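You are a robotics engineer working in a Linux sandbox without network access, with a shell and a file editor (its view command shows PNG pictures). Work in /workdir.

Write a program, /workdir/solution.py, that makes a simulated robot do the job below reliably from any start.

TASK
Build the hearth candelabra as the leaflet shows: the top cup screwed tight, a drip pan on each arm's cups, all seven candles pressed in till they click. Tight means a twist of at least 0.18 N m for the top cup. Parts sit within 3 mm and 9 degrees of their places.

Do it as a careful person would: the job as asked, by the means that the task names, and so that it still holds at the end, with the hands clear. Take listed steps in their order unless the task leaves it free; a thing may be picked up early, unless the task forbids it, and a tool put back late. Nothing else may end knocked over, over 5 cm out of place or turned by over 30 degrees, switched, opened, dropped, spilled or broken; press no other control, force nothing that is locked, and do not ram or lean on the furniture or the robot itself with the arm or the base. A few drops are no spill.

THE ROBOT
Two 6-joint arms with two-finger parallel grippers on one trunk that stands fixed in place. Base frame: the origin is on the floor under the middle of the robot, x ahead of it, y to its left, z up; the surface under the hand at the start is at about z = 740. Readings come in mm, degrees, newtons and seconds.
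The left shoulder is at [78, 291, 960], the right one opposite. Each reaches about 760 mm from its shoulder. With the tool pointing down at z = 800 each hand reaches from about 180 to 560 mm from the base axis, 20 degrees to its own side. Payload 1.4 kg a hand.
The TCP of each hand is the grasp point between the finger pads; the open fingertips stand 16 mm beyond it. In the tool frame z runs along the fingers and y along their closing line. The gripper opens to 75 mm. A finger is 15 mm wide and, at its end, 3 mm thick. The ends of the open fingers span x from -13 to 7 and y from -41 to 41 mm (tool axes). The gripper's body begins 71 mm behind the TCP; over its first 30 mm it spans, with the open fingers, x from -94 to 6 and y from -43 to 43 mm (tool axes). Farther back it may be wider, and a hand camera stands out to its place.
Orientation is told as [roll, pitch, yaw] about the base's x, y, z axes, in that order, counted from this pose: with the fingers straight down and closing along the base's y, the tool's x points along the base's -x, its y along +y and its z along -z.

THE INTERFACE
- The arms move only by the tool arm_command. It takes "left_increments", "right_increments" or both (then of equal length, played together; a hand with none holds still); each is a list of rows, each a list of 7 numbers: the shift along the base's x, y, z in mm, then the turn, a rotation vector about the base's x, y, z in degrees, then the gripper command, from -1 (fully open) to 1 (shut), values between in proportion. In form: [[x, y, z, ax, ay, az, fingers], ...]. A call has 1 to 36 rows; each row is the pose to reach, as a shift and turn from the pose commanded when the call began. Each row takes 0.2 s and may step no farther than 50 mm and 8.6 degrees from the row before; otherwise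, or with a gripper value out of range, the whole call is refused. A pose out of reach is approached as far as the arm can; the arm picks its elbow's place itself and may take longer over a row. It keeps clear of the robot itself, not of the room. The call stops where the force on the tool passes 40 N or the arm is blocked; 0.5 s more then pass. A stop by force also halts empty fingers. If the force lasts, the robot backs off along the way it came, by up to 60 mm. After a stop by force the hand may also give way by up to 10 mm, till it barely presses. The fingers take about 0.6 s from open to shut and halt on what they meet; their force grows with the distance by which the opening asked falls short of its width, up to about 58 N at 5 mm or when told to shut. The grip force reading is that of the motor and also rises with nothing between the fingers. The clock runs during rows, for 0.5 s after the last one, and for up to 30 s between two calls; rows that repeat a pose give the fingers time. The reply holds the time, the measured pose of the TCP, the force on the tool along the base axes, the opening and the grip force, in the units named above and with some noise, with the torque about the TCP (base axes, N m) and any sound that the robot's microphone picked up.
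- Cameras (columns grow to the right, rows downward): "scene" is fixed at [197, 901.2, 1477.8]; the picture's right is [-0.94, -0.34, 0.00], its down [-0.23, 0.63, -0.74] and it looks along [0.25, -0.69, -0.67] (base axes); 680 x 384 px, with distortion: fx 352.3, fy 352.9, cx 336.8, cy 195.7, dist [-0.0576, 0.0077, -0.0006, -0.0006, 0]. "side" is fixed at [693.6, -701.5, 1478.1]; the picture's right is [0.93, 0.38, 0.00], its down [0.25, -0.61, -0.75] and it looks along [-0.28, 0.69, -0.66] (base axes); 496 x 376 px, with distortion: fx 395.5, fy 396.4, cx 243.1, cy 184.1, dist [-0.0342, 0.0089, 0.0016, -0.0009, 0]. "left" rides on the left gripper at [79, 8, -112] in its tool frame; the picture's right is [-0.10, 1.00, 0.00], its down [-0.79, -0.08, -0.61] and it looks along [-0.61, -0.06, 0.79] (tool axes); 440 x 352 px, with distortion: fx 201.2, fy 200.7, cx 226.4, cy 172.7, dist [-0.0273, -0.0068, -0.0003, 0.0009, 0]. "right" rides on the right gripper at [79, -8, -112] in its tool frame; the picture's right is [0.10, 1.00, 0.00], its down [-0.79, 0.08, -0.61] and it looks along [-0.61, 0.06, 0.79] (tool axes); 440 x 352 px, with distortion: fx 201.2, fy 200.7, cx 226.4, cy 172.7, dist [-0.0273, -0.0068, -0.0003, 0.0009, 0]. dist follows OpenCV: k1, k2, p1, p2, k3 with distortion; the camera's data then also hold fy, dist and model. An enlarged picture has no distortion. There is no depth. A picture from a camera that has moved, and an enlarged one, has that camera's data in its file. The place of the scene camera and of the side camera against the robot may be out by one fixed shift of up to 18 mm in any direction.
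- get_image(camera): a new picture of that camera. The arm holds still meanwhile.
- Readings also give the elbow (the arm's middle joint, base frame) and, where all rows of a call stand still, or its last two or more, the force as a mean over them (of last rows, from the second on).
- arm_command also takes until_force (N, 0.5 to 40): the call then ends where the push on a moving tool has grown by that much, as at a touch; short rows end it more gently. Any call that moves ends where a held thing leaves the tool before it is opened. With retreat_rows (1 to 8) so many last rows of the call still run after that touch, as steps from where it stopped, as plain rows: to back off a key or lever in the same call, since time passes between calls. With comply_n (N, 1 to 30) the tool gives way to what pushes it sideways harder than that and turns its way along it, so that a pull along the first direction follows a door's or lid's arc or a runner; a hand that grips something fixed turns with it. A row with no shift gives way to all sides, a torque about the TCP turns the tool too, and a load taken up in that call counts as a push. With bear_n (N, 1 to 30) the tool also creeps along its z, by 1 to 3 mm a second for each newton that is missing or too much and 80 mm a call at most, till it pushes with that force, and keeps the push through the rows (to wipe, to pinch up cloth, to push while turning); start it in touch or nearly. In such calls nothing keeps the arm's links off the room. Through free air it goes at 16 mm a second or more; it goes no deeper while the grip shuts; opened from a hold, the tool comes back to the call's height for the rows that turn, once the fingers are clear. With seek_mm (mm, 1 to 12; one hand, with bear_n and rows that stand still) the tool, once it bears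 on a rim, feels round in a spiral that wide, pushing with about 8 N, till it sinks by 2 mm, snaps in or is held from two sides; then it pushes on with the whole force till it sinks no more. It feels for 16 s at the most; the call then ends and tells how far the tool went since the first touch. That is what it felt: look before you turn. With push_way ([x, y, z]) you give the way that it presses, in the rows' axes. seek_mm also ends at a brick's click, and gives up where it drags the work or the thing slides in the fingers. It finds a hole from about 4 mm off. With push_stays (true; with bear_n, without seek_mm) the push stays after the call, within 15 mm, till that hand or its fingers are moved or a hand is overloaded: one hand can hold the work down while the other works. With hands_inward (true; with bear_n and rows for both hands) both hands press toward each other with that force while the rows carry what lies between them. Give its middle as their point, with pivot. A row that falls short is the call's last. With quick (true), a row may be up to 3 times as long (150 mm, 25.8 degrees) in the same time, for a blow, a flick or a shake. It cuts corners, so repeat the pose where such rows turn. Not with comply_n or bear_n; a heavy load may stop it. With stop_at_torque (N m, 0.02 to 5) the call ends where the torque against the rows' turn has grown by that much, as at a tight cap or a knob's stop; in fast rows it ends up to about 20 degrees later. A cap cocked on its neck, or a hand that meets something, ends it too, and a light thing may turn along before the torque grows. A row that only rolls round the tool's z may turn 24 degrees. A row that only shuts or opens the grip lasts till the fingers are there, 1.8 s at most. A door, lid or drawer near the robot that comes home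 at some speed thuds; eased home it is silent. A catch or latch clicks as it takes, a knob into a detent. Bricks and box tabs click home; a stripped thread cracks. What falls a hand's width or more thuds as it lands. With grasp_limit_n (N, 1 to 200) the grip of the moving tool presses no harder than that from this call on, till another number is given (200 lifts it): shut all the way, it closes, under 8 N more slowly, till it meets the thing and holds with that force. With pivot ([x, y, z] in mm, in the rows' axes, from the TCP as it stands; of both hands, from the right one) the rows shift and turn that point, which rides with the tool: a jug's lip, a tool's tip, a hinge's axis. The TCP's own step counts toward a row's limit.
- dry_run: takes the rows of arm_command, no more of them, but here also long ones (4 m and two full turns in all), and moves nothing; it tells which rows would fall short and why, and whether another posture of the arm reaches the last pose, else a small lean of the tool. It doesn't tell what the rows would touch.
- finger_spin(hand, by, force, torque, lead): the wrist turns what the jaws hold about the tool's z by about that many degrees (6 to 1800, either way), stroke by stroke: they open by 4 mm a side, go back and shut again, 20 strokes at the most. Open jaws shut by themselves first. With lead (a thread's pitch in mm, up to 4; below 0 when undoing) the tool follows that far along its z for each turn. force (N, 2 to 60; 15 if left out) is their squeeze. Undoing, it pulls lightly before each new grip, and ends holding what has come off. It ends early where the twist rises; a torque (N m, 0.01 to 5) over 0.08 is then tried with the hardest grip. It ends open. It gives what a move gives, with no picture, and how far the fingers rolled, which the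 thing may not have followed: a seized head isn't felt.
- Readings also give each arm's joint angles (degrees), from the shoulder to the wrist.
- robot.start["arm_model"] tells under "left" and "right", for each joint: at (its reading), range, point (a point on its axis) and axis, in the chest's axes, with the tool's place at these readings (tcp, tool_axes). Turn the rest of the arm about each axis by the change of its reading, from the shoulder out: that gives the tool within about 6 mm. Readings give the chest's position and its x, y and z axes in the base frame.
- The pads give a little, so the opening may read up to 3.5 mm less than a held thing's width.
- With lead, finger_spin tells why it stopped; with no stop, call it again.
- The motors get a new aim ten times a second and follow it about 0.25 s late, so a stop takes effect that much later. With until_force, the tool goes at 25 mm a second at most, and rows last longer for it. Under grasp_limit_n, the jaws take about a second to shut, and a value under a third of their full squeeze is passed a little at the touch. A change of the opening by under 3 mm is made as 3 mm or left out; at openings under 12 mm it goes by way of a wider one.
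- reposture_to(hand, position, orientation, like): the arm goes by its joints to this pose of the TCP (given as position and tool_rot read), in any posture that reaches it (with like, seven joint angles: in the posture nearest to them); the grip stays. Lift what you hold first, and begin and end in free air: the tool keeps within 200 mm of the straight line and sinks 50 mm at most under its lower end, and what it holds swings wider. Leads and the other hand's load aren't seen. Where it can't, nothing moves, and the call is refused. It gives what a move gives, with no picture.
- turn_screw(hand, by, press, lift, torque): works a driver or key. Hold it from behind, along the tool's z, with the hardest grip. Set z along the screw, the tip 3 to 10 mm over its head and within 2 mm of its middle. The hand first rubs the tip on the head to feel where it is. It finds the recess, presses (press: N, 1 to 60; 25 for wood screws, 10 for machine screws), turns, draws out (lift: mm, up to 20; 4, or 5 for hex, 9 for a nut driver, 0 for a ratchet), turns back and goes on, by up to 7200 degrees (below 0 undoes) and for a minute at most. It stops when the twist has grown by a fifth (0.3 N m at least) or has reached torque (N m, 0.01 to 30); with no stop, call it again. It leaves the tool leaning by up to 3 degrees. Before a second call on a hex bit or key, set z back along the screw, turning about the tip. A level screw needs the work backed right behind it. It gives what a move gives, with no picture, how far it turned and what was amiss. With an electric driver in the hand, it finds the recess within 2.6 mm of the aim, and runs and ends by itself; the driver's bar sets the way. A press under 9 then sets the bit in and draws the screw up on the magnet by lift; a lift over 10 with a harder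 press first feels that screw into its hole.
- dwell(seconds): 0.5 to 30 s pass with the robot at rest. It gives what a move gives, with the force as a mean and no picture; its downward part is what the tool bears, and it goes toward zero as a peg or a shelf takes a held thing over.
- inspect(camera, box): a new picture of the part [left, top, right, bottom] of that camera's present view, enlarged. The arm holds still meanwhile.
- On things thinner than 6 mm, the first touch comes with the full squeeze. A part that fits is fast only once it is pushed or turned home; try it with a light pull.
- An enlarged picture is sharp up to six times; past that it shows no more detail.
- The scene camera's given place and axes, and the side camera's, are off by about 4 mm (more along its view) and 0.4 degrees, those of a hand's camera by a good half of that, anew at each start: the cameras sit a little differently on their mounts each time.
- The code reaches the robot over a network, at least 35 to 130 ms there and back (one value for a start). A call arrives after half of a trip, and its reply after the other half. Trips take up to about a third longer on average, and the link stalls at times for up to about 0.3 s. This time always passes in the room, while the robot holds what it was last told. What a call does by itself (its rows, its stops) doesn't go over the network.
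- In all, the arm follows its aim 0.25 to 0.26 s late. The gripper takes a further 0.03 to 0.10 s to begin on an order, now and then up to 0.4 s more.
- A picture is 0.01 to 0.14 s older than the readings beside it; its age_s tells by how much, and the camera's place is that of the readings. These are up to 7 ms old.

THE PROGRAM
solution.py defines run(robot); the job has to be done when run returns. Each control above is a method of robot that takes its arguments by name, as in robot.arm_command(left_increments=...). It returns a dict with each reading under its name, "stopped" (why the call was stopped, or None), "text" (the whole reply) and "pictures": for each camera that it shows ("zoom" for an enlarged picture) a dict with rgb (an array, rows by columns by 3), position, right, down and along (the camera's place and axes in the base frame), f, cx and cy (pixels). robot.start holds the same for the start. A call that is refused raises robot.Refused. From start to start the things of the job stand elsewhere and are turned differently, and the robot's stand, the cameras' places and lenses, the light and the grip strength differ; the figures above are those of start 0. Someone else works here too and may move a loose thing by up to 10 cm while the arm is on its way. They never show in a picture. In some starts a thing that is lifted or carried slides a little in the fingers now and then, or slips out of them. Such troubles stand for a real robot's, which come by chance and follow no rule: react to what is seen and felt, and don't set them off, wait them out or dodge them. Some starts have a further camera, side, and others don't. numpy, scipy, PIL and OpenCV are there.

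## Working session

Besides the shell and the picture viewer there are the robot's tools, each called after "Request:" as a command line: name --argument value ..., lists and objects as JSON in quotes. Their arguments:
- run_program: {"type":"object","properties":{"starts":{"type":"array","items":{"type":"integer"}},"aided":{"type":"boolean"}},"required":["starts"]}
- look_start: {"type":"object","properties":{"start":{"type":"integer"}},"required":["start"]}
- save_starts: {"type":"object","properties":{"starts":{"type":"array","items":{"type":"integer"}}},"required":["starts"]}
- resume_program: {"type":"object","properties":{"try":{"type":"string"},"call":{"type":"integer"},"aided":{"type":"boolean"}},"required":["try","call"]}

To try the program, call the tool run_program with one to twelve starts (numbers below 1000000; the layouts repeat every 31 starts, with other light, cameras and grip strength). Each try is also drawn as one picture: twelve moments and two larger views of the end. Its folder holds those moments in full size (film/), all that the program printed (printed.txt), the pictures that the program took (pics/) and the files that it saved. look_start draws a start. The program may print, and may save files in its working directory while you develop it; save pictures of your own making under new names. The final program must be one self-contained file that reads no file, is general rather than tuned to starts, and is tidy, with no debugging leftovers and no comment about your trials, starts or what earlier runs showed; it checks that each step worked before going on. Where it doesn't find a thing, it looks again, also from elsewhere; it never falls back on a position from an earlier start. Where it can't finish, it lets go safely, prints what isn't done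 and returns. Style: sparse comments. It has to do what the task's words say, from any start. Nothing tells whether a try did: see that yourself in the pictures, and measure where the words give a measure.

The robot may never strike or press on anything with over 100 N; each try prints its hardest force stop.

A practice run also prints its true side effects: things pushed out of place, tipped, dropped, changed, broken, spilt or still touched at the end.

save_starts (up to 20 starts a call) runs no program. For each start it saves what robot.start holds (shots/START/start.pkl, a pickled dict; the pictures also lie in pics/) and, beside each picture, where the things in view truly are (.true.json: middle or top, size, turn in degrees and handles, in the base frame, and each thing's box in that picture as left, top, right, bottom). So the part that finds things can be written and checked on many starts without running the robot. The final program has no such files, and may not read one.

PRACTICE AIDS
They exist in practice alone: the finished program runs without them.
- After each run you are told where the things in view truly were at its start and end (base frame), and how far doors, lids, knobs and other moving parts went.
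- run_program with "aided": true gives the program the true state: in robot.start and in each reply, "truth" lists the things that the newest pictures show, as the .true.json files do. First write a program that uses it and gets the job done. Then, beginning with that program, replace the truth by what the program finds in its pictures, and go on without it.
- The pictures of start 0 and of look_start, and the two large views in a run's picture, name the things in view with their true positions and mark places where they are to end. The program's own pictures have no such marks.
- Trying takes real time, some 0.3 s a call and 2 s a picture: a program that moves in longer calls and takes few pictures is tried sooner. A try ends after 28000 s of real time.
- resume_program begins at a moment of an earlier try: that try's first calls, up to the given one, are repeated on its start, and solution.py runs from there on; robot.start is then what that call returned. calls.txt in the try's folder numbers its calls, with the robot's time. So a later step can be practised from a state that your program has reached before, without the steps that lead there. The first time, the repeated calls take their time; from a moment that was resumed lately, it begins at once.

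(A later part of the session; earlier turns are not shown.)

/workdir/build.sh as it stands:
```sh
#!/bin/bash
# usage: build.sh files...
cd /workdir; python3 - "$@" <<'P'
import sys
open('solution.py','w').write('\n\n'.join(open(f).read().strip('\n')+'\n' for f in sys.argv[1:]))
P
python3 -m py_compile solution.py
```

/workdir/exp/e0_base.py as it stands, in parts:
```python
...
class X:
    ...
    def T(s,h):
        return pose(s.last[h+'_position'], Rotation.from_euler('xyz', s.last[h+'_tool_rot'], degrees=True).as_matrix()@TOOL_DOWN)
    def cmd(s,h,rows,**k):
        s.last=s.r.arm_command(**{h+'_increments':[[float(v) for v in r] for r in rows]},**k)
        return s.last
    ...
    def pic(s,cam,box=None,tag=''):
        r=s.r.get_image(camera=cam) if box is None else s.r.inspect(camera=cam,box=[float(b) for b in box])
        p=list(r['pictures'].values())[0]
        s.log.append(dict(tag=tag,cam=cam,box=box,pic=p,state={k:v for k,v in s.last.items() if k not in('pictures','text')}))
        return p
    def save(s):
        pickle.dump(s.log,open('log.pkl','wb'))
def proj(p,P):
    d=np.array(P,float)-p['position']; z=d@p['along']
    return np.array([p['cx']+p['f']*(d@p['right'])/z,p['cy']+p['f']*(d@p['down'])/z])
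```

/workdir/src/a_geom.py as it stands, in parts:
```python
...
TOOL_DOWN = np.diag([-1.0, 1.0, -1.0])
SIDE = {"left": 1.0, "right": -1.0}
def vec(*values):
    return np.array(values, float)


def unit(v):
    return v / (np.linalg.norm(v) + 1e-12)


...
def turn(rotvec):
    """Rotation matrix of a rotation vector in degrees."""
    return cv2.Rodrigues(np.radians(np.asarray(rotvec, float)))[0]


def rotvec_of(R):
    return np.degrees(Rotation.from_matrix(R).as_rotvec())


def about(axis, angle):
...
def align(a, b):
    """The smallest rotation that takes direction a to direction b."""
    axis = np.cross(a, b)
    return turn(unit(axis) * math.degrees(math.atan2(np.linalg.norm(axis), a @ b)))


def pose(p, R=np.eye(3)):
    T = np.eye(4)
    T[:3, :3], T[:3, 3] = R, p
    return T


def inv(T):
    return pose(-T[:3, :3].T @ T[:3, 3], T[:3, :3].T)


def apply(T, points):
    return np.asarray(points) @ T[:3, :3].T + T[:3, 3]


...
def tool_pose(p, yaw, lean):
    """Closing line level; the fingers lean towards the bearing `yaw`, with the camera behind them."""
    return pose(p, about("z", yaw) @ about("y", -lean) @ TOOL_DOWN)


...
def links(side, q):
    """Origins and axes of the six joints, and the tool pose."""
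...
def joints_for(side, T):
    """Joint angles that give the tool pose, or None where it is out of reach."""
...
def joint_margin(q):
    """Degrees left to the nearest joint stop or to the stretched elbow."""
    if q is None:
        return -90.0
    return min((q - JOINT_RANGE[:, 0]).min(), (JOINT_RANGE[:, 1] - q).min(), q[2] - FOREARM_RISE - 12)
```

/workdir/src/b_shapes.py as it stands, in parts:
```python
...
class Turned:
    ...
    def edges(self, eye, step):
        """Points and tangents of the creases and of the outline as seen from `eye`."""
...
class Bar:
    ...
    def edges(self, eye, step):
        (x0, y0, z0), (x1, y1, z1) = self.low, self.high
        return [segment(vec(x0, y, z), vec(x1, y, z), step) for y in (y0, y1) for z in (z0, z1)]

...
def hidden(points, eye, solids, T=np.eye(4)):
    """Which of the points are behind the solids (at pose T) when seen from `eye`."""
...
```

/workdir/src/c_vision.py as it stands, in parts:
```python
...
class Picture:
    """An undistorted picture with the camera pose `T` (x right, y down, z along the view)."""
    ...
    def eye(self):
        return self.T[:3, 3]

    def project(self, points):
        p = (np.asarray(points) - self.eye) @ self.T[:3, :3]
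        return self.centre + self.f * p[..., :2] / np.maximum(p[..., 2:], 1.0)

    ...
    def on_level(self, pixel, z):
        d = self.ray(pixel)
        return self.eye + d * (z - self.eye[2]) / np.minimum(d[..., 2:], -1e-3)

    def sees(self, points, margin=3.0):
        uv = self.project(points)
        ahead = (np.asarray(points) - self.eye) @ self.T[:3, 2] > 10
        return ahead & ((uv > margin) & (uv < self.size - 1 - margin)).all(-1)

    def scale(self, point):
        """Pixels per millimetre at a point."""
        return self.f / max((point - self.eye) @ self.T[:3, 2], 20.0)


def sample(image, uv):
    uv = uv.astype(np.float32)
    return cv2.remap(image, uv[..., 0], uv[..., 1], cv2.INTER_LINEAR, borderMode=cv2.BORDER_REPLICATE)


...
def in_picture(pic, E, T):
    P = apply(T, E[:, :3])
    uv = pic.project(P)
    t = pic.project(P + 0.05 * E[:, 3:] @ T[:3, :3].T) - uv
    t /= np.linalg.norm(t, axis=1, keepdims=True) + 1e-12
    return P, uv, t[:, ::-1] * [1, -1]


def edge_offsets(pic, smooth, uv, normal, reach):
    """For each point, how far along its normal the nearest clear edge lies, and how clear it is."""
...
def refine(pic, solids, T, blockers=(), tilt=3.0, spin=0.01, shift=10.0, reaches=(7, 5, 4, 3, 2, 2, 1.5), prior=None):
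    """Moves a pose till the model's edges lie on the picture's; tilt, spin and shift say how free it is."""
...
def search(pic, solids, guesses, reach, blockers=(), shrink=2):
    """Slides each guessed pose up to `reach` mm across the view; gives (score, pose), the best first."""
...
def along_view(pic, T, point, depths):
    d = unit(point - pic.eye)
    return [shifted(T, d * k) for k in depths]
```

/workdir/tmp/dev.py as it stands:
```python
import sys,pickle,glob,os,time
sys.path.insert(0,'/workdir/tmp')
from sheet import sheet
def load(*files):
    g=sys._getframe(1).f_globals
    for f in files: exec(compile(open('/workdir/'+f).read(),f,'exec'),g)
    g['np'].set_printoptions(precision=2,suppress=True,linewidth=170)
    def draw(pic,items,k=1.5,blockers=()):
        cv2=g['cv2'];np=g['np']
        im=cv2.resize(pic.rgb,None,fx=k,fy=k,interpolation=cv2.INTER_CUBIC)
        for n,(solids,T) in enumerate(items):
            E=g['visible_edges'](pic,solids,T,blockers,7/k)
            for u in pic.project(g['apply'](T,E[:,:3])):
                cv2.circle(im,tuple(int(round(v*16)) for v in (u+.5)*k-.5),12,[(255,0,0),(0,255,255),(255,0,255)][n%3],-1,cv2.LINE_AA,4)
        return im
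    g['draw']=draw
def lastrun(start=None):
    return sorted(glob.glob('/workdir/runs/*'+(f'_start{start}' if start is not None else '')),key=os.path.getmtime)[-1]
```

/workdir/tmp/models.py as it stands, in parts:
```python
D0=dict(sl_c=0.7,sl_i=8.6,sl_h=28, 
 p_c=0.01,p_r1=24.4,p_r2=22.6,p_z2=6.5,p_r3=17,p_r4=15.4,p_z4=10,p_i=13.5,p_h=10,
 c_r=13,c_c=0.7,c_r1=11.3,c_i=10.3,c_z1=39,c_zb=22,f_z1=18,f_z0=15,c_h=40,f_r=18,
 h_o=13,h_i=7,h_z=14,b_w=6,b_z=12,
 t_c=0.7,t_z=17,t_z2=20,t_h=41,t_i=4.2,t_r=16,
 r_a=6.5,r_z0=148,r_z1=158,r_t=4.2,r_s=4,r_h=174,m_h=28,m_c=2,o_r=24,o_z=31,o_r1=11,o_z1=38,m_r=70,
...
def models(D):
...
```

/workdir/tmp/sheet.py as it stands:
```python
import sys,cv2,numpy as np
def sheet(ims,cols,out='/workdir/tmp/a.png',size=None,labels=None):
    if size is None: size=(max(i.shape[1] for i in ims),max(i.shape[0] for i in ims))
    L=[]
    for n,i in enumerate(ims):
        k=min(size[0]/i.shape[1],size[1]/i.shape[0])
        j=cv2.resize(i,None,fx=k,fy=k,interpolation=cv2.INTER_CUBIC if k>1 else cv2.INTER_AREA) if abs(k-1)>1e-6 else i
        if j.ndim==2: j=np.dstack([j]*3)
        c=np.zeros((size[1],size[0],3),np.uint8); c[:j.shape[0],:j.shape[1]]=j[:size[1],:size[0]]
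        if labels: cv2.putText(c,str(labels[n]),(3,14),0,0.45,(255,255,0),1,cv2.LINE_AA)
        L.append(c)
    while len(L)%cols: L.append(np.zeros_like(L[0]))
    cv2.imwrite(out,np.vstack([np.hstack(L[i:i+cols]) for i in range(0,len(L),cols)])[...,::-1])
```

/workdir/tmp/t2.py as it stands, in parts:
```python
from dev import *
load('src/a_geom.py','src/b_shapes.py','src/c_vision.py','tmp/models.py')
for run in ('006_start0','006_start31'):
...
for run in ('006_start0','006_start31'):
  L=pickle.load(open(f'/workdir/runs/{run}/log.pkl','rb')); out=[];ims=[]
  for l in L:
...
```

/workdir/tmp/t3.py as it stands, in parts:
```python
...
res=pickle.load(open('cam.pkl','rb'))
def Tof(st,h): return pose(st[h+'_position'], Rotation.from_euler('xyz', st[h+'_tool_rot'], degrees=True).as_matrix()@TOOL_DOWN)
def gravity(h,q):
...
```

```bash
cd /workdir
cat >> exp/e0_base.py <<'E'
class Y(X):
    def __init__(s,robot):
        X.__init__(s,robot); s.Tc={k:s.T(k) for k in SIDE}
    def send(s,h,Ts,hold=0,**k):
        Tc=s.Tc
        rows=[[*(T[:3,3]-Tc[h][:3,3]),*rotvec_of(T[:3,:3]@Tc[h][:3,:3].T),s.grip[h]] for T in list(Ts)+[Ts[-1]]*hold]
        s.cmd(h,rows,**k); Tc[h]=Ts[-1]
        if s.last['stopped']: print('STOP',s.last['stopped'])
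    def to(s,h,T,hold=0,step=30,**k):
        Tc=s.Tc
        d=T[:3,3]-Tc[h][:3,3]; w=rotvec_of(T[:3,:3]@Tc[h][:3,:3].T); n=max(1,int(np.ceil(max(np.linalg.norm(d)/step,np.linalg.norm(w)/7))))
        s.send(h,[pose(Tc[h][:3,3]+d*i/n,turn(w*i/n)@Tc[h][:3,:3]) for i in range(1,n+1)],hold,**k)
    def q(s,h): return joints_for(h,s.T(h))
    def qc(s,h): return joints_for(h,s.Tc[h])
E
cat > exp/e3.py <<'E'
def run(robot):
    x=Y(robot); h='left'; out={}
    T0=tool_pose((400,120,940),-30,20); x.to(h,T0); q0=joints_for(h,T0)
    band=vec(.42,1.6,-1.45,1.6,1.25,.72)
    def alt(a,rep=1): return np.repeat(np.array(a)*(-1.0)**np.arange(len(a)),rep)
    P={'a1.6':alt(np.linspace(1.6,.6,12)),'b1.4x2':alt(np.linspace(1.4,.6,8),2),'c2.0':alt(np.linspace(2.0,.6,16)),'d1.3x2':alt(np.linspace(1.3,.5,14),2),'e1.6long':alt(np.linspace(1.6,.4,30)),'f1.2':alt(np.linspace(1.2,.6,12)),'g1.6s':alt(np.linspace(1.6,.6,6))}
    rng=np.random.default_rng(0)
    for k,p in P.items():
        A=[];B=[]
        for i in range(10):
            q=q0+rng.uniform(-4,4,6); x.to(h,links(h,q)[2])
            x.send(h,[links(h,q+band*a)[2] for a in [*p,0]],quick=True); A.append(x.q(h)-q)
            q=q+rng.uniform(-.3,.3,6)
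            x.send(h,[links(h,q+band*a)[2] for a in [*p,0]],quick=True); B.append(x.q(h)-q)
        A=np.array(A);B=np.array(B)
        print(k,'mean',B.mean(0),'sd',A.std(0),'sd2',B.std(0),'diff',(A-B).std(0))
E
./build.sh src/a_geom.py exp/e0_base.py exp/e3.py
```

```text
(no output)
```

Request:
run_program --starts '[0]' --aided true

```text
start 0: the program ran to its end; ended at 673 s after 211 calls; force stops 0; side effects: none; picture: runs/007_start0/film.png
truly, at the start (base frame, mm): candelabra foot middle [483.0, 116.0, 827.0], turned 91.0 degrees; brass sleeve middle [242.0, 247.0, 754.0], turned 20.0 degrees; long iron arm middle [515.0, 433.0, 760.0], turned 0.0 degrees; brass sleeve middle [450.0, 263.0, 754.0], turned 71.0 degrees; medium iron arm middle [473.0, 339.0, 760.0], turned 1.0 degrees; brass sleeve middle [359.0, 53.0, 754.0], turned 158.0 degrees; short iron arm middle [344.0, 578.0, 760.0], turned 23.0 degrees; drip pan middle [281.0, 10.0, 745.0], turned 154.0 degrees; drip pan middle [430.0, -53.0, 745.0], turned 163.0 degrees; drip pan middle [343.0, -252.0, 745.0], turned 151.0 degrees; drip pan middle [391.0, 239.0, 745.0], turned 92.0 degrees; drip pan middle [356.0, -400.0, 745.0], turned 13.0 degrees; drip pan middle [542.0, -8.0, 745.0], turned -50.0 degrees; top cup middle [325.0, 203.0, 756.0], turned -78.0 degrees; dinner candle middle [490.0, -135.0, 794.0], turned -94.0 degrees; dinner candle middle [486.0, -187.0, 794.0], turned -94.0 degrees
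truly, at the end (base frame, mm): candelabra foot middle [483.0, 116.0, 827.0], turned 91.0 degrees; brass sleeve middle [242.0, 247.0, 754.0], turned 20.0 degrees; long iron arm middle [515.0, 433.0, 760.0], turned 0.0 degrees; brass sleeve middle [450.0, 263.0, 754.0], turned 71.0 degrees; medium iron arm middle [473.0, 339.0, 760.0], turned 1.0 degrees; brass sleeve middle [359.0, 53.0, 754.0], turned 158.0 degrees; short iron arm middle [344.0, 578.0, 760.0], turned 23.0 degrees; drip pan middle [281.0, 10.0, 745.0], turned 154.0 degrees; drip pan middle [430.0, -53.0, 745.0], turned 163.0 degrees; drip pan middle [343.0, -252.0, 745.0], turned 151.0 degrees; drip pan middle [391.0, 239.0, 745.0], turned 92.0 degrees; drip pan middle [356.0, -400.0, 745.0], turned 13.0 degrees; drip pan middle [542.0, -8.0, 745.0], turned -50.0 degrees; top cup middle [325.0, 203.0, 756.0], turned -78.0 degrees; dinner candle middle [490.0, -135.0, 794.0], turned -94.0 degrees; dinner candle middle [486.0, -187.0, 794.0], turned -94.0 degrees
a1.6 mean [ 0.07  0.48  0.03  0.35 -0.03  0.06] sd [0.1  0.25 0.21 0.45 0.56 0.23] sd2 [0.08 0.21 0.19 0.29 0.43 0.15] diff [0.09 0.15 0.17 0.26 0.15 0.13]
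b1.4x2 mean [-0.05  0.28  0.13  0.11  0.06  0.02] sd [0.07 0.18 0.24 0.12 0.1  0.07] sd2 [0.06 0.19 0.22 0.08 0.08 0.08] diff [0.09 0.22 0.2  0.13 0.13 0.09]
c2.0 mean [0.03 0.44 0.15 0.18 0.1  0.06] sd [0.1  0.17 0.13 0.32 0.31 0.12] sd2 [0.09 0.05 0.15 0.1  0.26 0.13] diff [0.11 0.15 0.2  0.26 0.12 0.11]
d1.3x2 mean [ 0.07  0.22  0.21 -0.01  0.02 -0.  ] sd [0.08 0.1  0.11 0.11 0.07 0.09] sd2 [0.05 0.17 0.17 0.14 0.08 0.11] diff [0.08 0.21 0.21 0.15 0.13 0.15]
e1.6long mean [0.07 0.46 0.09 0.16 0.02 0.04] sd [0.12 0.28 0.18 0.45 0.39 0.22] sd2 [0.05 0.15 0.13 0.32 0.29 0.14] diff [0.08 0.18 0.19 0.19 0.18 0.11]
f1.2 mean [ 0.14  0.49 -0.04  0.37 -0.05  0.05] sd [0.13 0.43 0.31 0.6  0.57 0.33] sd2 [0.11 0.38 0.28 0.55 0.49 0.27] diff [0.1  0.16 0.21 0.14 0.18 0.09]
g1.6s mean [ 0.05  0.6  -0.17  0.4   0.41  0.15] sd [0.13 0.42 0.22 0.52 0.51 0.26] sd2 [0.1  0.36 0.17 0.4  0.38 0.21] diff [0.11 0.15 0.22 0.2  0.2  0.12]
```

```bash
cd /workdir
cat > exp/e4.py <<'E'
def run(robot):
    x=Y(robot); h='left'
    def zoom(cam,P,span,tag):
        p=robot.start['pictures'][cam]; u=proj(p,P); s=p['f']*span/np.linalg.norm(P-p['position'])
        x.pic(cam,[max(0,u[0]-s),max(0,u[1]-s*.75),u[0]+s,u[1]+s*.75],tag)
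    x.to('right',tool_pose((280,-450,980),0,0))
    P=vec(420,60,1010); c=robot.start['pictures']['side']['position']; d=unit(c-P)
    for name,ax in (('y',1),('x',0)):
        best=None
        for sg in(1,-1):
          for a in range(0,360,10):
            R=turn(d*a)@align(np.eye(3)[ax],sg*d); T=pose(P,R); m=joint_margin(joints_for(h,T))
            if R[2,2]<-.3 and (best is None or m>best[0]): best=(m,T)
        print(name,best[0]); x.to(h,best[1],3)
        T=x.T(h); zoom('side',apply(T,vec(-20,0,-90)),190,'g'+name); zoom('side',apply(T,vec(-20,0,-30)),80,'g'+name)
    for g in(-1,0,1):
        x.grip[h]=g; x.send(h,[x.Tc[h]],6); x.pic(h,tag='f'); x.pic(h,[140,100,316,240],'f')
    x.grip[h]=-1
    def look(h,P,yaw,lean,dist,tag,span=40,aim=-.25):
        T=tool_pose(np.zeros(3),yaw,lean)
        cam=T[:3,:3]@vec(79,8*SIDE[h],-112); d=T[:3,:3]@unit(vec(aim,-0.03,0.97))
        T[:3,3]=np.array(P)-d*dist-cam
        if joint_margin(joints_for(h,T))<2: print('skip',tag,yaw,lean); return
        x.to(h,T,5)
        p=x.pic(h,[226-60,104-48,226+60,104+48],'pre'); u=proj(p,P); u=(u-[p['cx'],p['cy']])/p['f']*201.2+[226.4,172.7]; s=201*span/dist
        x.log.pop(); x.pic(h,[max(0,u[0]-s),max(0,u[1]-s*.8),u[0]+s,max(0,u[1]-s*.8)+s*1.6],tag)
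    def up(h): C=x.Tc[h].copy(); C[2,3]=990; x.to(h,C)
    for tag,P in (('sleeve',(242,247,754)),('pan',(391,239,745)),('cup',(325,203,756)),('hub',(515,433,750)),('armcup',(380,433,765))):
        up(h)
        for yaw,lean in ((0,-10),(0,15),(10,38),(60,25),(-60,25),(90,0)):
            look(h,P,yaw,lean,185,tag,48 if tag=='pan' else 40)
    up(h)
    for yaw,lean in ((-30,45),(-60,40),(10,40),(-30,20)):
        look(h,(483,116,900),yaw,lean,200,'rodtop',38)
    for yaw,lean in ((-30,25),(-60,20),(10,20)):
        look(h,(483,116,820),yaw,lean,290,'foot',140); look(h,(483,116,775),yaw,lean,330,'rosette',55)
    up(h); x.to(h,tool_pose((280,400,980),0,0)); h='right'
    for yaw,lean in ((20,45),(50,40),(-10,40),(20,20)):
        look(h,(486,-187,825),yaw,lean,210,'candle',45); look(h,(505,-210,790),yaw,lean,270,'rack',150)
    x.save()
E
./build.sh src/a_geom.py exp/e0_base.py exp/e4.py
```

```text
(no output)
```

Request:
run_program --starts '[0]' --aided true

```text
start 0: the program crashed; ended at 146 s after 112 calls; force stops 1, the hardest at 45 N; side effects: cd foot is still touched; cd medium is still touched; picture: runs/008_start0/film.png
truly, at the start (base frame, mm): candelabra foot middle [483.0, 116.0, 827.0], turned 91.0 degrees; brass sleeve middle [242.0, 247.0, 754.0], turned 20.0 degrees; long iron arm middle [515.0, 433.0, 760.0], turned 0.0 degrees; brass sleeve middle [450.0, 263.0, 754.0], turned 71.0 degrees; medium iron arm middle [473.0, 339.0, 760.0], turned 1.0 degrees; brass sleeve middle [359.0, 53.0, 754.0], turned 158.0 degrees; short iron arm middle [344.0, 578.0, 760.0], turned 23.0 degrees; drip pan middle [281.0, 10.0, 745.0], turned 154.0 degrees; drip pan middle [430.0, -53.0, 745.0], turned 163.0 degrees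; drip pan middle [343.0, -252.0, 745.0], turned 151.0 degrees; drip pan middle [391.0, 239.0, 745.0], turned 92.0 degrees; drip pan middle [356.0, -400.0, 745.0], turned 13.0 degrees; drip pan middle [542.0, -8.0, 745.0], turned -50.0 degrees; top cup middle [325.0, 203.0, 756.0], turned -78.0 degrees; dinner candle middle [490.0, -135.0, 794.0], turned -94.0 degrees; dinner candle middle [486.0, -187.0, 794.0], turned -94.0 degrees
truly, at the end (base frame, mm): candelabra foot middle [478.0, 77.0, 827.0], turned 97.0 degrees; brass sleeve middle [242.0, 247.0, 754.0], turned 20.0 degrees; long iron arm middle [512.0, 414.0, 760.0], turned 2.0 degrees; brass sleeve middle [446.0, 153.0, 754.0], turned 35.0 degrees; medium iron arm middle [509.0, 160.0, 760.0], turned -10.0 degrees; brass sleeve middle [359.0, 53.0, 754.0], turned 158.0 degrees; short iron arm middle [344.0, 578.0, 760.0], turned 23.0 degrees; drip pan middle [281.0, 10.0, 745.0], turned 154.0 degrees; drip pan middle [430.0, -53.0, 745.0], turned 163.0 degrees; drip pan middle [343.0, -252.0, 745.0], turned 151.0 degrees; drip pan middle [409.0, 143.0, 745.0], turned 113.0 degrees; drip pan middle [356.0, -400.0, 745.0], turned 13.0 degrees; drip pan middle [542.0, -8.0, 745.0], turned -50.0 degrees; top cup middle [325.0, 203.0, 756.0], turned -78.0 degrees; dinner candle middle [490.0, -135.0, 794.0], turned -94.0 degrees; dinner candle middle [486.0, -187.0, 794.0], turned -94.0 degrees
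y 59.53973332975576
x 59.29449918409934
skip hub 0 -10
STOP stopped in row 6 (left hand): the force on the tool passed its limit at 45 N (the readings are from after the stop); the commanded pose is now the measured one
Traceback (most recent call last):
  File "solution.py", line 213, in run
    look(h,(483,116,900),yaw,lean,200,'rodtop',38)
    ~~~~^^^^^^^^^^^^^^^^^^^^^^^^^^^^^^^^^^^^^^^^^^
  File "solution.py", line 205, in look
    x.log.pop(); x.pic(h,[max(0,u[0]-s),max(0,u[1]-s*.8),u[0]+s,max(0,u[1]-s*.8)+s*1.6],tag)
                 ~~~~~^^^^^^^^^^^^^^^^^^^^^^^^^^^^^^^^^^^^^^^^^^^^^^^^^^^^^^^^^^^^^^^^^^^^^^
  File "solution.py", line 155, in pic
    r=s.r.get_image(camera=cam) if box is None else s.r.inspect(camera=cam,box=[float(b) for b in box])
                                                    ~~~~~~~~~~~^^^^^^^^^^^^^^^^^^^^^^^^^^^^^^^^^^^^^^^^
Refused: 393.3748160176552 is not a number from 0 to 352
```

```bash
cd /workdir/tmp; cat > t4.py <<'E'
from dev import *
load('src/a_geom.py','src/b_shapes.py','src/c_vision.py')
L=pickle.load(open(lastrun(0)+'/log.pkl','rb')); ims=[]
def Tof(st,h): return pose(st[h+'_position'], Rotation.from_euler('xyz', st[h+'_tool_rot'], degrees=True).as_matrix()@TOOL_DOWN)
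for n,l in enumerate(L[:4]):
    pic=Picture(l['pic']); T=Tof(l['state'],'left')
    k=2.5 if n%2==0 else 5.5; z0=-270 if n%2==0 else -95
    a,z=np.meshgrid(np.arange(880)/k-(190 if n%2==0 else 100 if n==1 else 80),np.arange(760 if n%2==0 else 690)/k+z0)
    P=np.stack([a,0*a,z] if l['tag']=='gy' else [0*a-3,a,z],-1)
    im=sample(pic.rgb,pic.project(apply(T,P))); im=(255*(im/255.)**.6).astype(np.uint8)
    g=50 if n%2==0 else 20
    for v in range(-300,300,g):
        u=int((v-a[0,0])*k); cv2.line(im,(u,0),(u,800),(255,0,0),1); cv2.putText(im,str(v),(u+2,12),0,.45,(255,255,0),1)
        u=int((v-z0)*k); cv2.line(im,(0,u),(900,u),(255,0,0),1); cv2.putText(im,str(v),(2,u-2),0,.45,(255,255,0),1)
    ims.append(im)
sheet(ims,2,size=(880,760))
E
python3 t4.py
```

```text
Traceback (most recent call last):
  File "/workdir/tmp/t4.py", line 3, in <module>
    L=pickle.load(open(lastrun(0)+'/log.pkl','rb')); ims=[]
                  ~~~~^^^^^^^^^^^^^^^^^^^^^^^^^^^^
FileNotFoundError: [Errno 2] No such file or directory: '/workdir/runs/008_start0/log.pkl'
```

View /workdir/tmp/a.png

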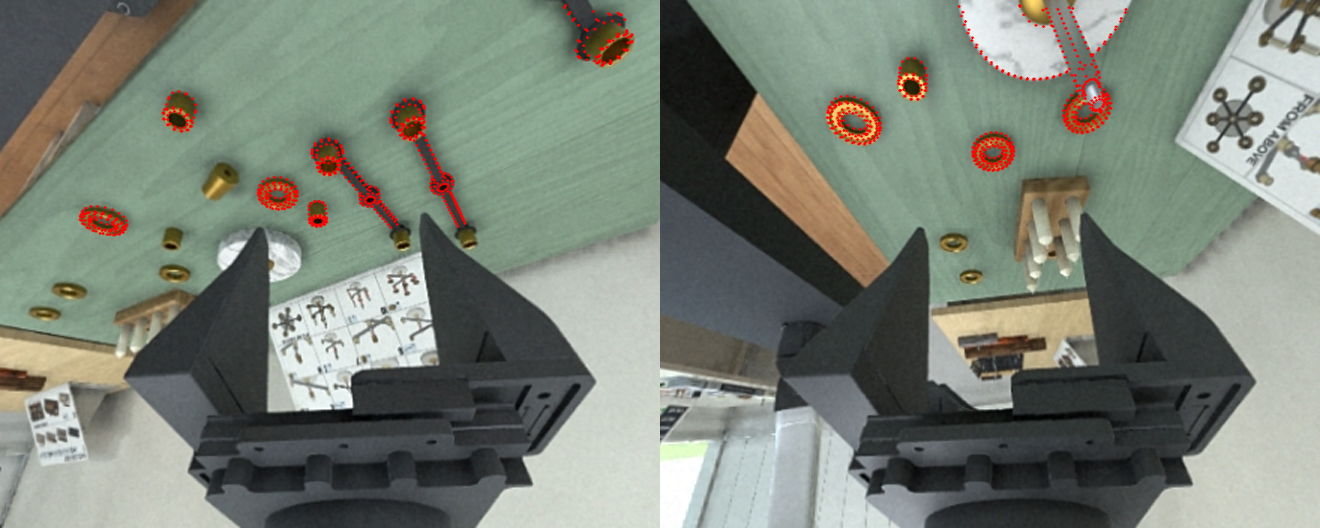

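```bash
cd /workdir; python3 -c "
import json,glob
for f in sorted(glob.glob('runs/008_start0/pics/*.json'))[4:]:
    d=json.load(open(f)); print(f[-13:-5],d['position'],round(d['f']),end=' | ')
" | cut -c1-3800; echo; sed -n '1,200p' runs/008_start0/calls.txt | awk '{printf "%s:%s:%s ",$1,$2,substr($4,1,3)}' | cut -c1-200
```

```text
004_zoom [693.6, -701.5, 1478.1] 1217 | 005_zoom [693.6, -701.5, 1478.1] 2895 | 007_zoom [693.6, -701.5, 1478.1] 1187 | 008_zoom [693.6, -701.5, 1478.1] 2818 | 011_left [318.4, 147.0, 1056.8] 201 | 012_zoom [318.4, 147.0, 1056.8] 498 | 014_left [318.3, 147.0, 1056.6] 201 | 015_zoom [318.3, 147.0, 1056.6] 498 | 018_left [318.6, 147.3, 1056.6] 201 | 019_zoom [318.6, 147.3, 1056.6] 498 | 023_zoom [230.8, 251.5, 938.4] 722 | 024_zoom [230.8, 251.5, 938.4] 983 | 026_zoom [150.6, 253.0, 918.0] 722 | 027_zoom [150.6, 253.0, 918.0] 994 | 029_zoom [118.0, 239.6, 894.8] 722 | 030_zoom [117.9, 239.7, 894.4] 995 | 033_zoom [188.7, 167.2, 916.2] 722 | 034_zoom [188.7, 167.2, 916.2] 994 | 037_zoom [218.2, 343.0, 918.6] 722 | 038_zoom [218.2, 343.0, 918.6] 994 | 041_zoom [242.3, 225.9, 942.1] 722 | 042_zoom [242.3, 225.9, 942.1] 994 | 046_zoom [411.0, 252.2, 944.6] 722 | 047_zoom [411.1, 252.2, 944.6] 824 | 049_zoom [327.7, 255.8, 923.9] 722 | 050_zoom [327.6, 255.8, 923.9] 830 | 053_zoom [261.8, 232.3, 884.6] 722 | 054_zoom [261.7, 232.3, 884.6] 830 | 056_zoom [333.2, 156.0, 914.4] 722 | 057_zoom [333.2, 156.0, 914.4] 826 | 060_zoom [357.3, 337.0, 914.5] 722 | 061_zoom [357.3, 337.0, 914.5] 828 | 064_zoom [386.0, 214.0, 934.0] 722 | 065_zoom [386.0, 214.0, 934.0] 831 | 069_zoom [338.3, 216.0, 960.6] 722 | 070_zoom [338.3, 216.0, 960.6] 998 | 072_zoom [262.0, 219.1, 938.6] 722 | 073_zoom [262.0, 219.1, 938.6] 995 | 076_zoom [196.4, 195.1, 897.2] 722 | 077_zoom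 [196.4, 195.1, 897.2] 996 | 079_zoom [266.8, 121.3, 921.0] 722 | 080_zoom [266.8, 121.3, 921.0] 994 | 083_zoom [290.8, 301.4, 923.7] 722 | 084_zoom [290.8, 301.4, 923.8] 996 | 087_zoom [322.3, 178.7, 945.6] 722 | 088_zoom [322.3, 178.7, 945.6] 995 | 092_zoom [452.8, 442.4, 935.4] 722 | 093_zoom [452.8, 442.4, 935.4] 989 | 095_zoom [379.8, 421.3, 880.6] 722 | 096_zoom [379.8, 421.4, 880.6] 1003 | 099_zoom [459.2, 351.7, 923.5] 722 | 100_zoom [459.2, 351.7, 923.5] 990 | 102_zoom [482.1, 533.1, 926.0] 722 | 103_zoom [482.1, 533.1, 926.0] 994 | 106_zoom [435.9, 459.8, 934.1] 722 | 107_zoom [435.8, 459.6, 934.2] 996 | 111_zoom [474.8, 515.9, 876.4] 722 | 112_zoom [474.8, 515.9, 876.4] 987 | 114_zoom [426.1, 510.2, 893.1] 722 | 115_zoom [426.1, 510.2, 893.2] 984 | 117_zoom [358.2, 498.7, 885.1] 722 | 118_zoom [358.2, 498.7, 885.1] 982 | 121_zoom [359.6, 446.9, 892.0] 722 | 122_zoom [359.6, 446.9, 892.0] 974 | 124_zoom [427.5, 518.6, 892.4] 722 | 125_zoom [428.1, 518.5, 892.1] 991 | 128_zoom [393.6, 464.1, 900.4] 722 | 129_zoom [393.8, 463.8, 900.4] 966 | 132_zoom [424.2, 246.6, 873.9] 722 | 

1:2.6:arm 2:5.5:arm 3:5.6:ins 4:5.8:ins 5:9.6:arm 6:9.8:ins 7:9.9:ins 8:11.9:arm 9:12.1:get 10:12.2:ins 11:14.5:arm 12:14.6:get 13:14.7:ins 14:17.0:arm 15:17.1:get 16:17.2:ins 17:18.6:arm 18:22.6:arm 
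```

```bash
cd /workdir/tmp
cat >> dev.py <<'E'
def readpic(path):
    import json,cv2
    d=json.load(open(path.replace('.png','.json'))); d['rgb']=cv2.imread(path)[...,::-1].copy(); return d
E
cat > t4.py <<'E'
from dev import *
load('src/a_geom.py','src/b_shapes.py','src/c_vision.py')
ims=[];h='left'
P0=vec(420,60,1010); d=unit(vec(693.6,-701.5,1478.1)-P0); TT=[]
for name,ax in (('y',1),('x',0)):
    best=None
    for sg in(1,-1):
      for a in range(0,360,10):
        R=turn(d*a)@align(np.eye(3)[ax],sg*d); T=pose(P0,R); m=joint_margin(joints_for(h,T))
        if R[2,2]<-.3 and (best is None or m>best[0]): best=(m,T)
    TT.append(best[1]); print(best[1][:3,ax]@d)
for n,i in enumerate((4,5,7,8)):
    pic=Picture(readpic(f'../runs/008_start0/pics/00{i}_zoom.png')); T=TT[n//2]
    k=2.4 if n%2==0 else 5.5; z0=-270 if n%2==0 else -95
    a,z=np.meshgrid(np.arange(880)/k-(190 if n%2==0 else 100 if n==1 else 80),np.arange(720 if n%2==0 else 690)/k+z0)
    P=np.stack([a,0*a,z] if n<2 else [0*a-3,a,z],-1)
    im=sample(pic.rgb,pic.project(apply(T,P))); im=(255*(im/255.)**.6).astype(np.uint8)
    g=50 if n%2==0 else 20
    for v in range(-300,300,g):
        u=int((v-a[0,0])*k); cv2.line(im,(u,0),(u,800),(255,0,0),1); cv2.putText(im,str(v),(u+2,12),0,.45,(255,255,0),1)
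        u=int((v-z0)*k); cv2.line(im,(0,u),(900,u),(255,0,0),1); cv2.putText(im,str(v),(2,u-2),0,.45,(255,255,0),1)
    ims.append(im)
sheet(ims,2,size=(880,720))
E
python3 t4.py
```

```text
-0.9999999999999991
-0.9999999999999992
```

View /workdir/tmp/a.png

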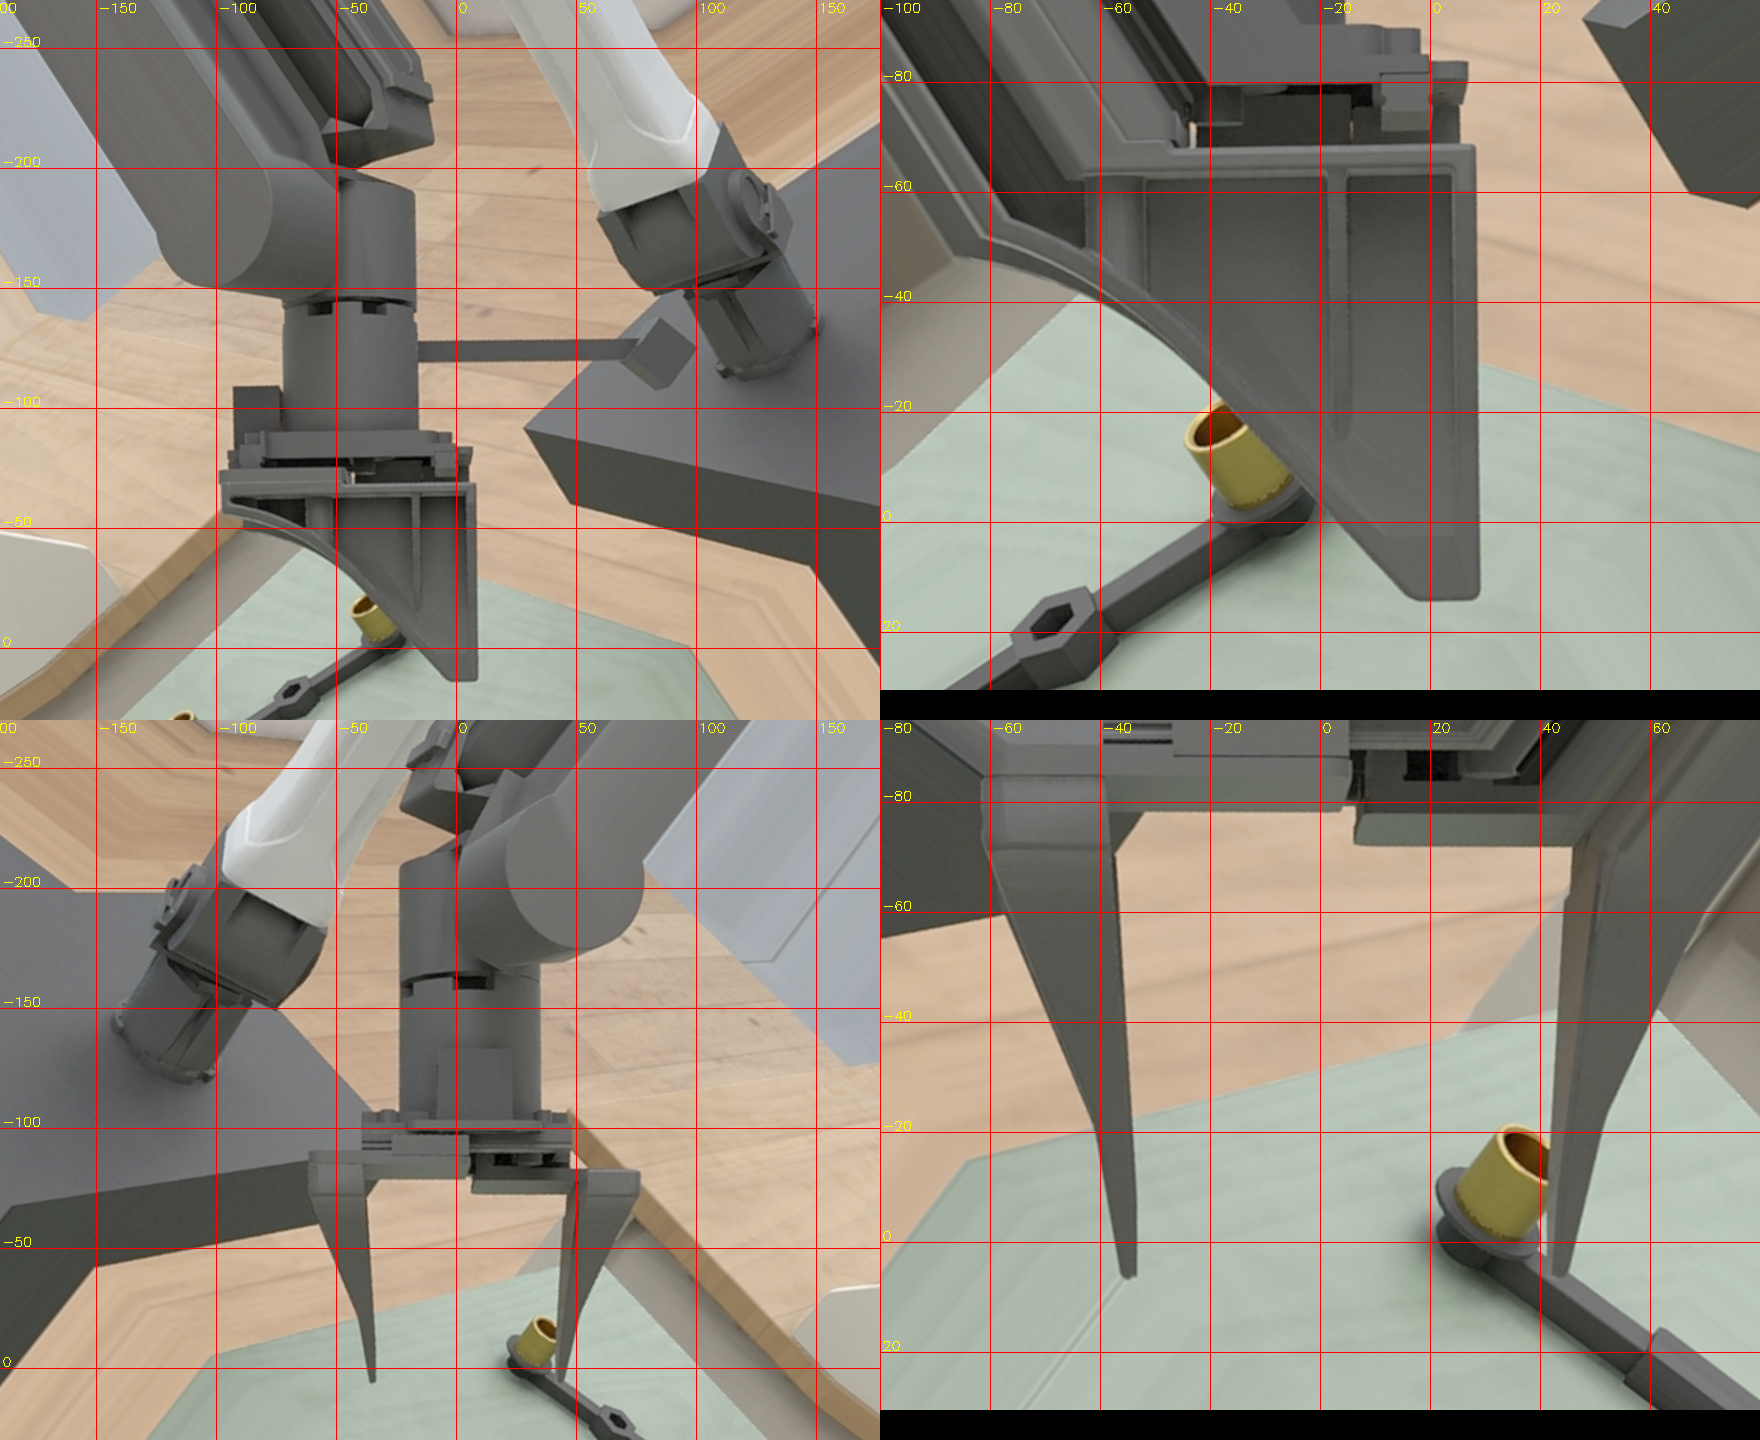

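```bash
cd /workdir/tmp
cat > t5.py <<'E'
from dev import *
load('src/a_geom.py','src/b_shapes.py','src/c_vision.py')
def Tof(st,h): return pose(st[h+'_position'], Rotation.from_euler('xyz', st[h+'_tool_rot'], degrees=True).as_matrix()@TOOL_DOWN)
for h in SIDE:
    X=[]
    for s in range(31):
        d=pickle.load(open(f'/workdir/shots/{s}/start.pkl','rb')); X.append(inv(Tof(d,h))@Picture(d['pictures'][h]).T)
    X=np.array(X); m=X.mean(0); print(h,m[:3].T.ravel().round(4).tolist(),X.std(0)[:3,3],np.std([rotvec_of(x[:3,:3]@X[0][:3,:3].T) for x in X],0))
print([(s,d['pictures']['left']['f'],d['pictures']['left']['rgb'].shape[:2],d['pictures']['scene']['rgb'].shape[:2]) for s in range(0,31,5) for d in [pickle.load(open(f'/workdir/shots/{s}/start.pkl','rb'))]])
res=pickle.load(open('cam.pkl','rb'))
for run,out in res.items():
    D=[o for o in out if o['side']=='left']
    A=np.vstack([np.c_[Tof(o['state'],'left')[:3,:3],np.eye(3)] for o in D]); b=np.concatenate([o['read'][:3,3]-Tof(o['state'],'left')[:3,3] for o in D])
    x=np.linalg.lstsq(A,b,rcond=None)[0]; print(x,(A@x-b).std())
    Rs=[Tof(o['state'],'left')[:3,:3].T@o['read'][:3,:3] for o in D]; print(np.std([rotvec_of(r@Rs[0].T) for r in Rs],0))
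E
python3 t5.py
```

```text
left [-0.0973, 0.9953, 0.0, -0.7871, -0.077, -0.612, -0.6091, -0.0596, 0.7909, 79.6031, 7.6432, -112.4245] [0.77 0.89 0.19] [0.06 0.06 0.07]
right [0.098, 0.9952, -0.0, -0.7871, 0.0775, -0.6119, -0.609, 0.06, 0.7909, 79.4683, -7.8759, -112.2413] [0.54 0.48 0.18] [0.05 0.06 0.05]
[(0, 201.2, (352, 440), (384, 680)), (5, 201.2, (352, 440), (384, 680)), (10, 201.2, (352, 440), (384, 680)), (15, 201.2, (352, 440), (384, 680)), (20, 201.2, (352, 440), (384, 680)), (25, 201.2, (352, 440), (384, 680)), (30, 201.2, (352, 440), (384, 680))]
[  79.47    7.74 -112.08   -0.84   -0.95    0.38] 0.16395322674101118
[0.06 0.06 0.04]
[  79.48    7.81 -112.07    1.07    0.93    0.39] 0.1731088816105464
[0.04 0.05 0.03]
```

```bash
cd /workdir/tmp
cat > dims.py <<'E'
def calib(obs,D,keys,models,reaches=(5,4,3,3,2,2,1.5,1.5)):
    """obs: list of [pic,name,T,spin,(blockers)]"""
    D=dict(D)
    for reach in reaches:
        M=models(D); Mk=[models({**D,k:D[k]+1e-4}) for k in keys]
        H=np.eye(len(keys))*1.0; g=np.zeros(len(keys)); sup=[]
        for o in obs:
            pic,name,T,spin=o[:4]; bl=o[4] if len(o)>4 else ()
            f=refine(pic,M[name],T,bl,tilt=5,spin=spin,reaches=(reach,reach)); T=o[2]=f.T
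            eye=apply(inv(T),pic.eye); step=4/pic.scale(T[:3,3])
            al=lambda m:np.concatenate([e for s in m[name] for e in s.edges(eye,step)])
            E=al(M); ok=pic.sees(apply(T,E[:,:3]))&~hidden(E[:,:3],eye,M[name])
            for a,b in bl: ok&=~hidden(apply(T,E[:,:3]),pic.eye,a,b)
            P,uv,n=in_picture(pic,E[ok],T); off,clear=edge_offsets(pic,cv2.GaussianBlur(pic.image,(0,0),.8),uv,n,reach)
            Jd=[]
            for m in Mk:
                e=al(m); Jd.append(((pic.project(apply(T,e[ok,:3]))-uv)*n).sum(1)/1e-4 if len(e)==len(E) else 0*off)
            Jd=np.array(Jd).T
            depth=(P-pic.eye)@pic.T[:3,2]; pull=np.c_[n*pic.f,-(n*(uv-pic.centre)).sum(1)]/depth[:,None]@pic.T[:3,:3].T
            J=np.c_[pull@T[:3,:3],np.radians(np.cross(P-P.mean(0),pull))@T[:3,:3]]
            w=clear/(1+(off/(reach*.6))**2)**2
            A=J.T@(J*w[:,None])+np.diag(1/vec(10,10,10,5,5,spin)**2); B=J.T@(Jd*w[:,None]); K=np.linalg.solve(A,B)
            H+=Jd.T@(Jd*w[:,None])-B.T@K; g+=Jd.T@(w*off)-K.T@(J.T@(w*off)); sup.append(f.support)
        for k,v in zip(keys,np.linalg.solve(H,g)): D[k]+=1.3*v
    print(' '.join('%s=%.2f(%.2f)'%(k,D[k],s) for k,s in zip(keys,np.sqrt(np.diag(np.linalg.inv(H))))),np.array(sup))
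    return D
E
cat > t6.py <<'E'
from dev import *
load('src/a_geom.py','src/b_shapes.py','src/c_vision.py','tmp/models.py','tmp/dims.py')
D=dict(D0,p_i=14,b_z=10,b_w=6,c_zb=18.5,f_z0=14,f_z1=17,t_r=15.8); M=models(D); ims=[]
def lying(p,yaw): 
    R=about('z',yaw)@about('y',90); return pose(vec(*p)-R[:,2]*20.5,R)
G={'sleeve':(range(23,43),pose((242,247,740))),'pan':(range(46,66),pose((391,239,740))),'cup':(range(69,89),lying((325,203,756),-78)),'hub':(range(92,108),pose((515,433,740))),'armcup':(range(111,130),pose((380,433,740)))}
K={'sleeve':'sl_c sl_i sl_h','pan':'p_r1 p_r2 p_z2 p_r3 p_r4 p_z4 p_i p_h','cup':'t_c t_z t_z2 t_h t_i t_r','hub':'h_i h_z b_w b_z','armcup':'c_c c_r1 c_i c_z1 c_zb f_z1 f_z0 f_r'}
extra={'armcup':[('004_start0','025',pose((368,337,740)))]}
for name,(rg,T0) in G.items():
    obs=[]
    fs=[f for i in rg for f in glob.glob(f'../runs/008_start0/pics/{i:03d}_zoom.png')]
    if name=='armcup': 
        pics=[Picture(l['pic']) for l in pickle.load(open('/workdir/runs/004_start0/log.pkl','rb')) if l['tag']=='armcup' and l['box']]
    else: pics=[]
    for pic in pics+[Picture(readpic(f)) for f in fs]:
        if pic.f<800: continue
        if name=='armcup': T0=pose(pic.on_level(pic.size/2,765)-[0,0,25])
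        S=search(pic,M[name],along_view(pic,T0,T0[:3,3],range(-20,21,5)),40)
        if not S or S[0][0]<.4: continue
        sp=5 if name=='hub' else .01
        obs.append([pic,name,refine(pic,M[name],S[0][1],tilt=5,spin=sp).T,sp])
    D=calib(obs,D,K[name].split(),models)
    print(np.array([o[2][:3,3] for o in obs]).T)
    for o in (obs[0],obs[len(obs)//2]): ims.append(draw(o[0],[(models(D)[name],o[2])]))
pickle.dump(D,open('D.pkl','wb'))
sheet(ims[2:],3,size=(600,480))
E
python3 t6.py
```

```text
sl_c=0.49(0.01) sl_i=8.54(0.01) sl_h=28.54(0.13) [0.9  0.73 0.77 0.83 0.87]
[[233.31 236.13 236.97 235.02 236.88]
 [248.   249.56 248.94 250.33 241.24]
 [744.41 737.36 737.46 737.81 739.56]]
p_r1=24.44(0.01) p_r2=22.47(0.01) p_z2=6.69(0.04) p_r3=16.98(0.01) p_r4=15.50(0.01) p_z4=8.18(0.04) p_i=13.72(0.01) p_h=9.18(0.04) [0.96 0.85 0.81 0.83 0.88 0.94]
[[384.25 385.18 386.66 386.55 384.21 388.04]
 [238.55 238.76 239.58 239.98 240.3  235.35]
 [749.61 741.83 735.93 738.35 738.89 740.15]]
t_c=0.51(0.01) t_z=17.11(0.02) t_z2=19.56(0.02) t_h=41.22(0.04) t_i=4.26(0.04) t_r=15.69(0.02) [0.66 0.69 0.69 0.66 0.68 0.69]
[[314.34 314.88 316.88 316.58 314.42 317.24]
 [224.25 224.59 225.64 225.68 226.12 220.21]
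 [763.7  756.42 751.74 753.74 754.14 753.67]]
h_i=6.92(0.01) h_z=13.43(0.06) b_w=5.65(0.01) b_z=10.86(0.06) [0.82 0.87 0.74 0.79 0.86]
[[501.75 506.04 508.53 507.64 499.67]
 [433.28 429.13 424.43 432.98 427.57]
 [752.11 740.85 745.16 746.2  748.35]]
c_c=0.51(0.01) c_r1=11.25(0.01) c_i=10.24(0.01) c_z1=38.97(0.02) c_zb=17.99(0.07) f_z1=16.00(0.04) f_z0=13.94(0.05) f_r=18.00(0.02) [0.84 0.86 0.67]
[[360.95 372.73 376.83]
 [335.44 428.71 432.19]
 [737.55 740.54 740.32]]
```

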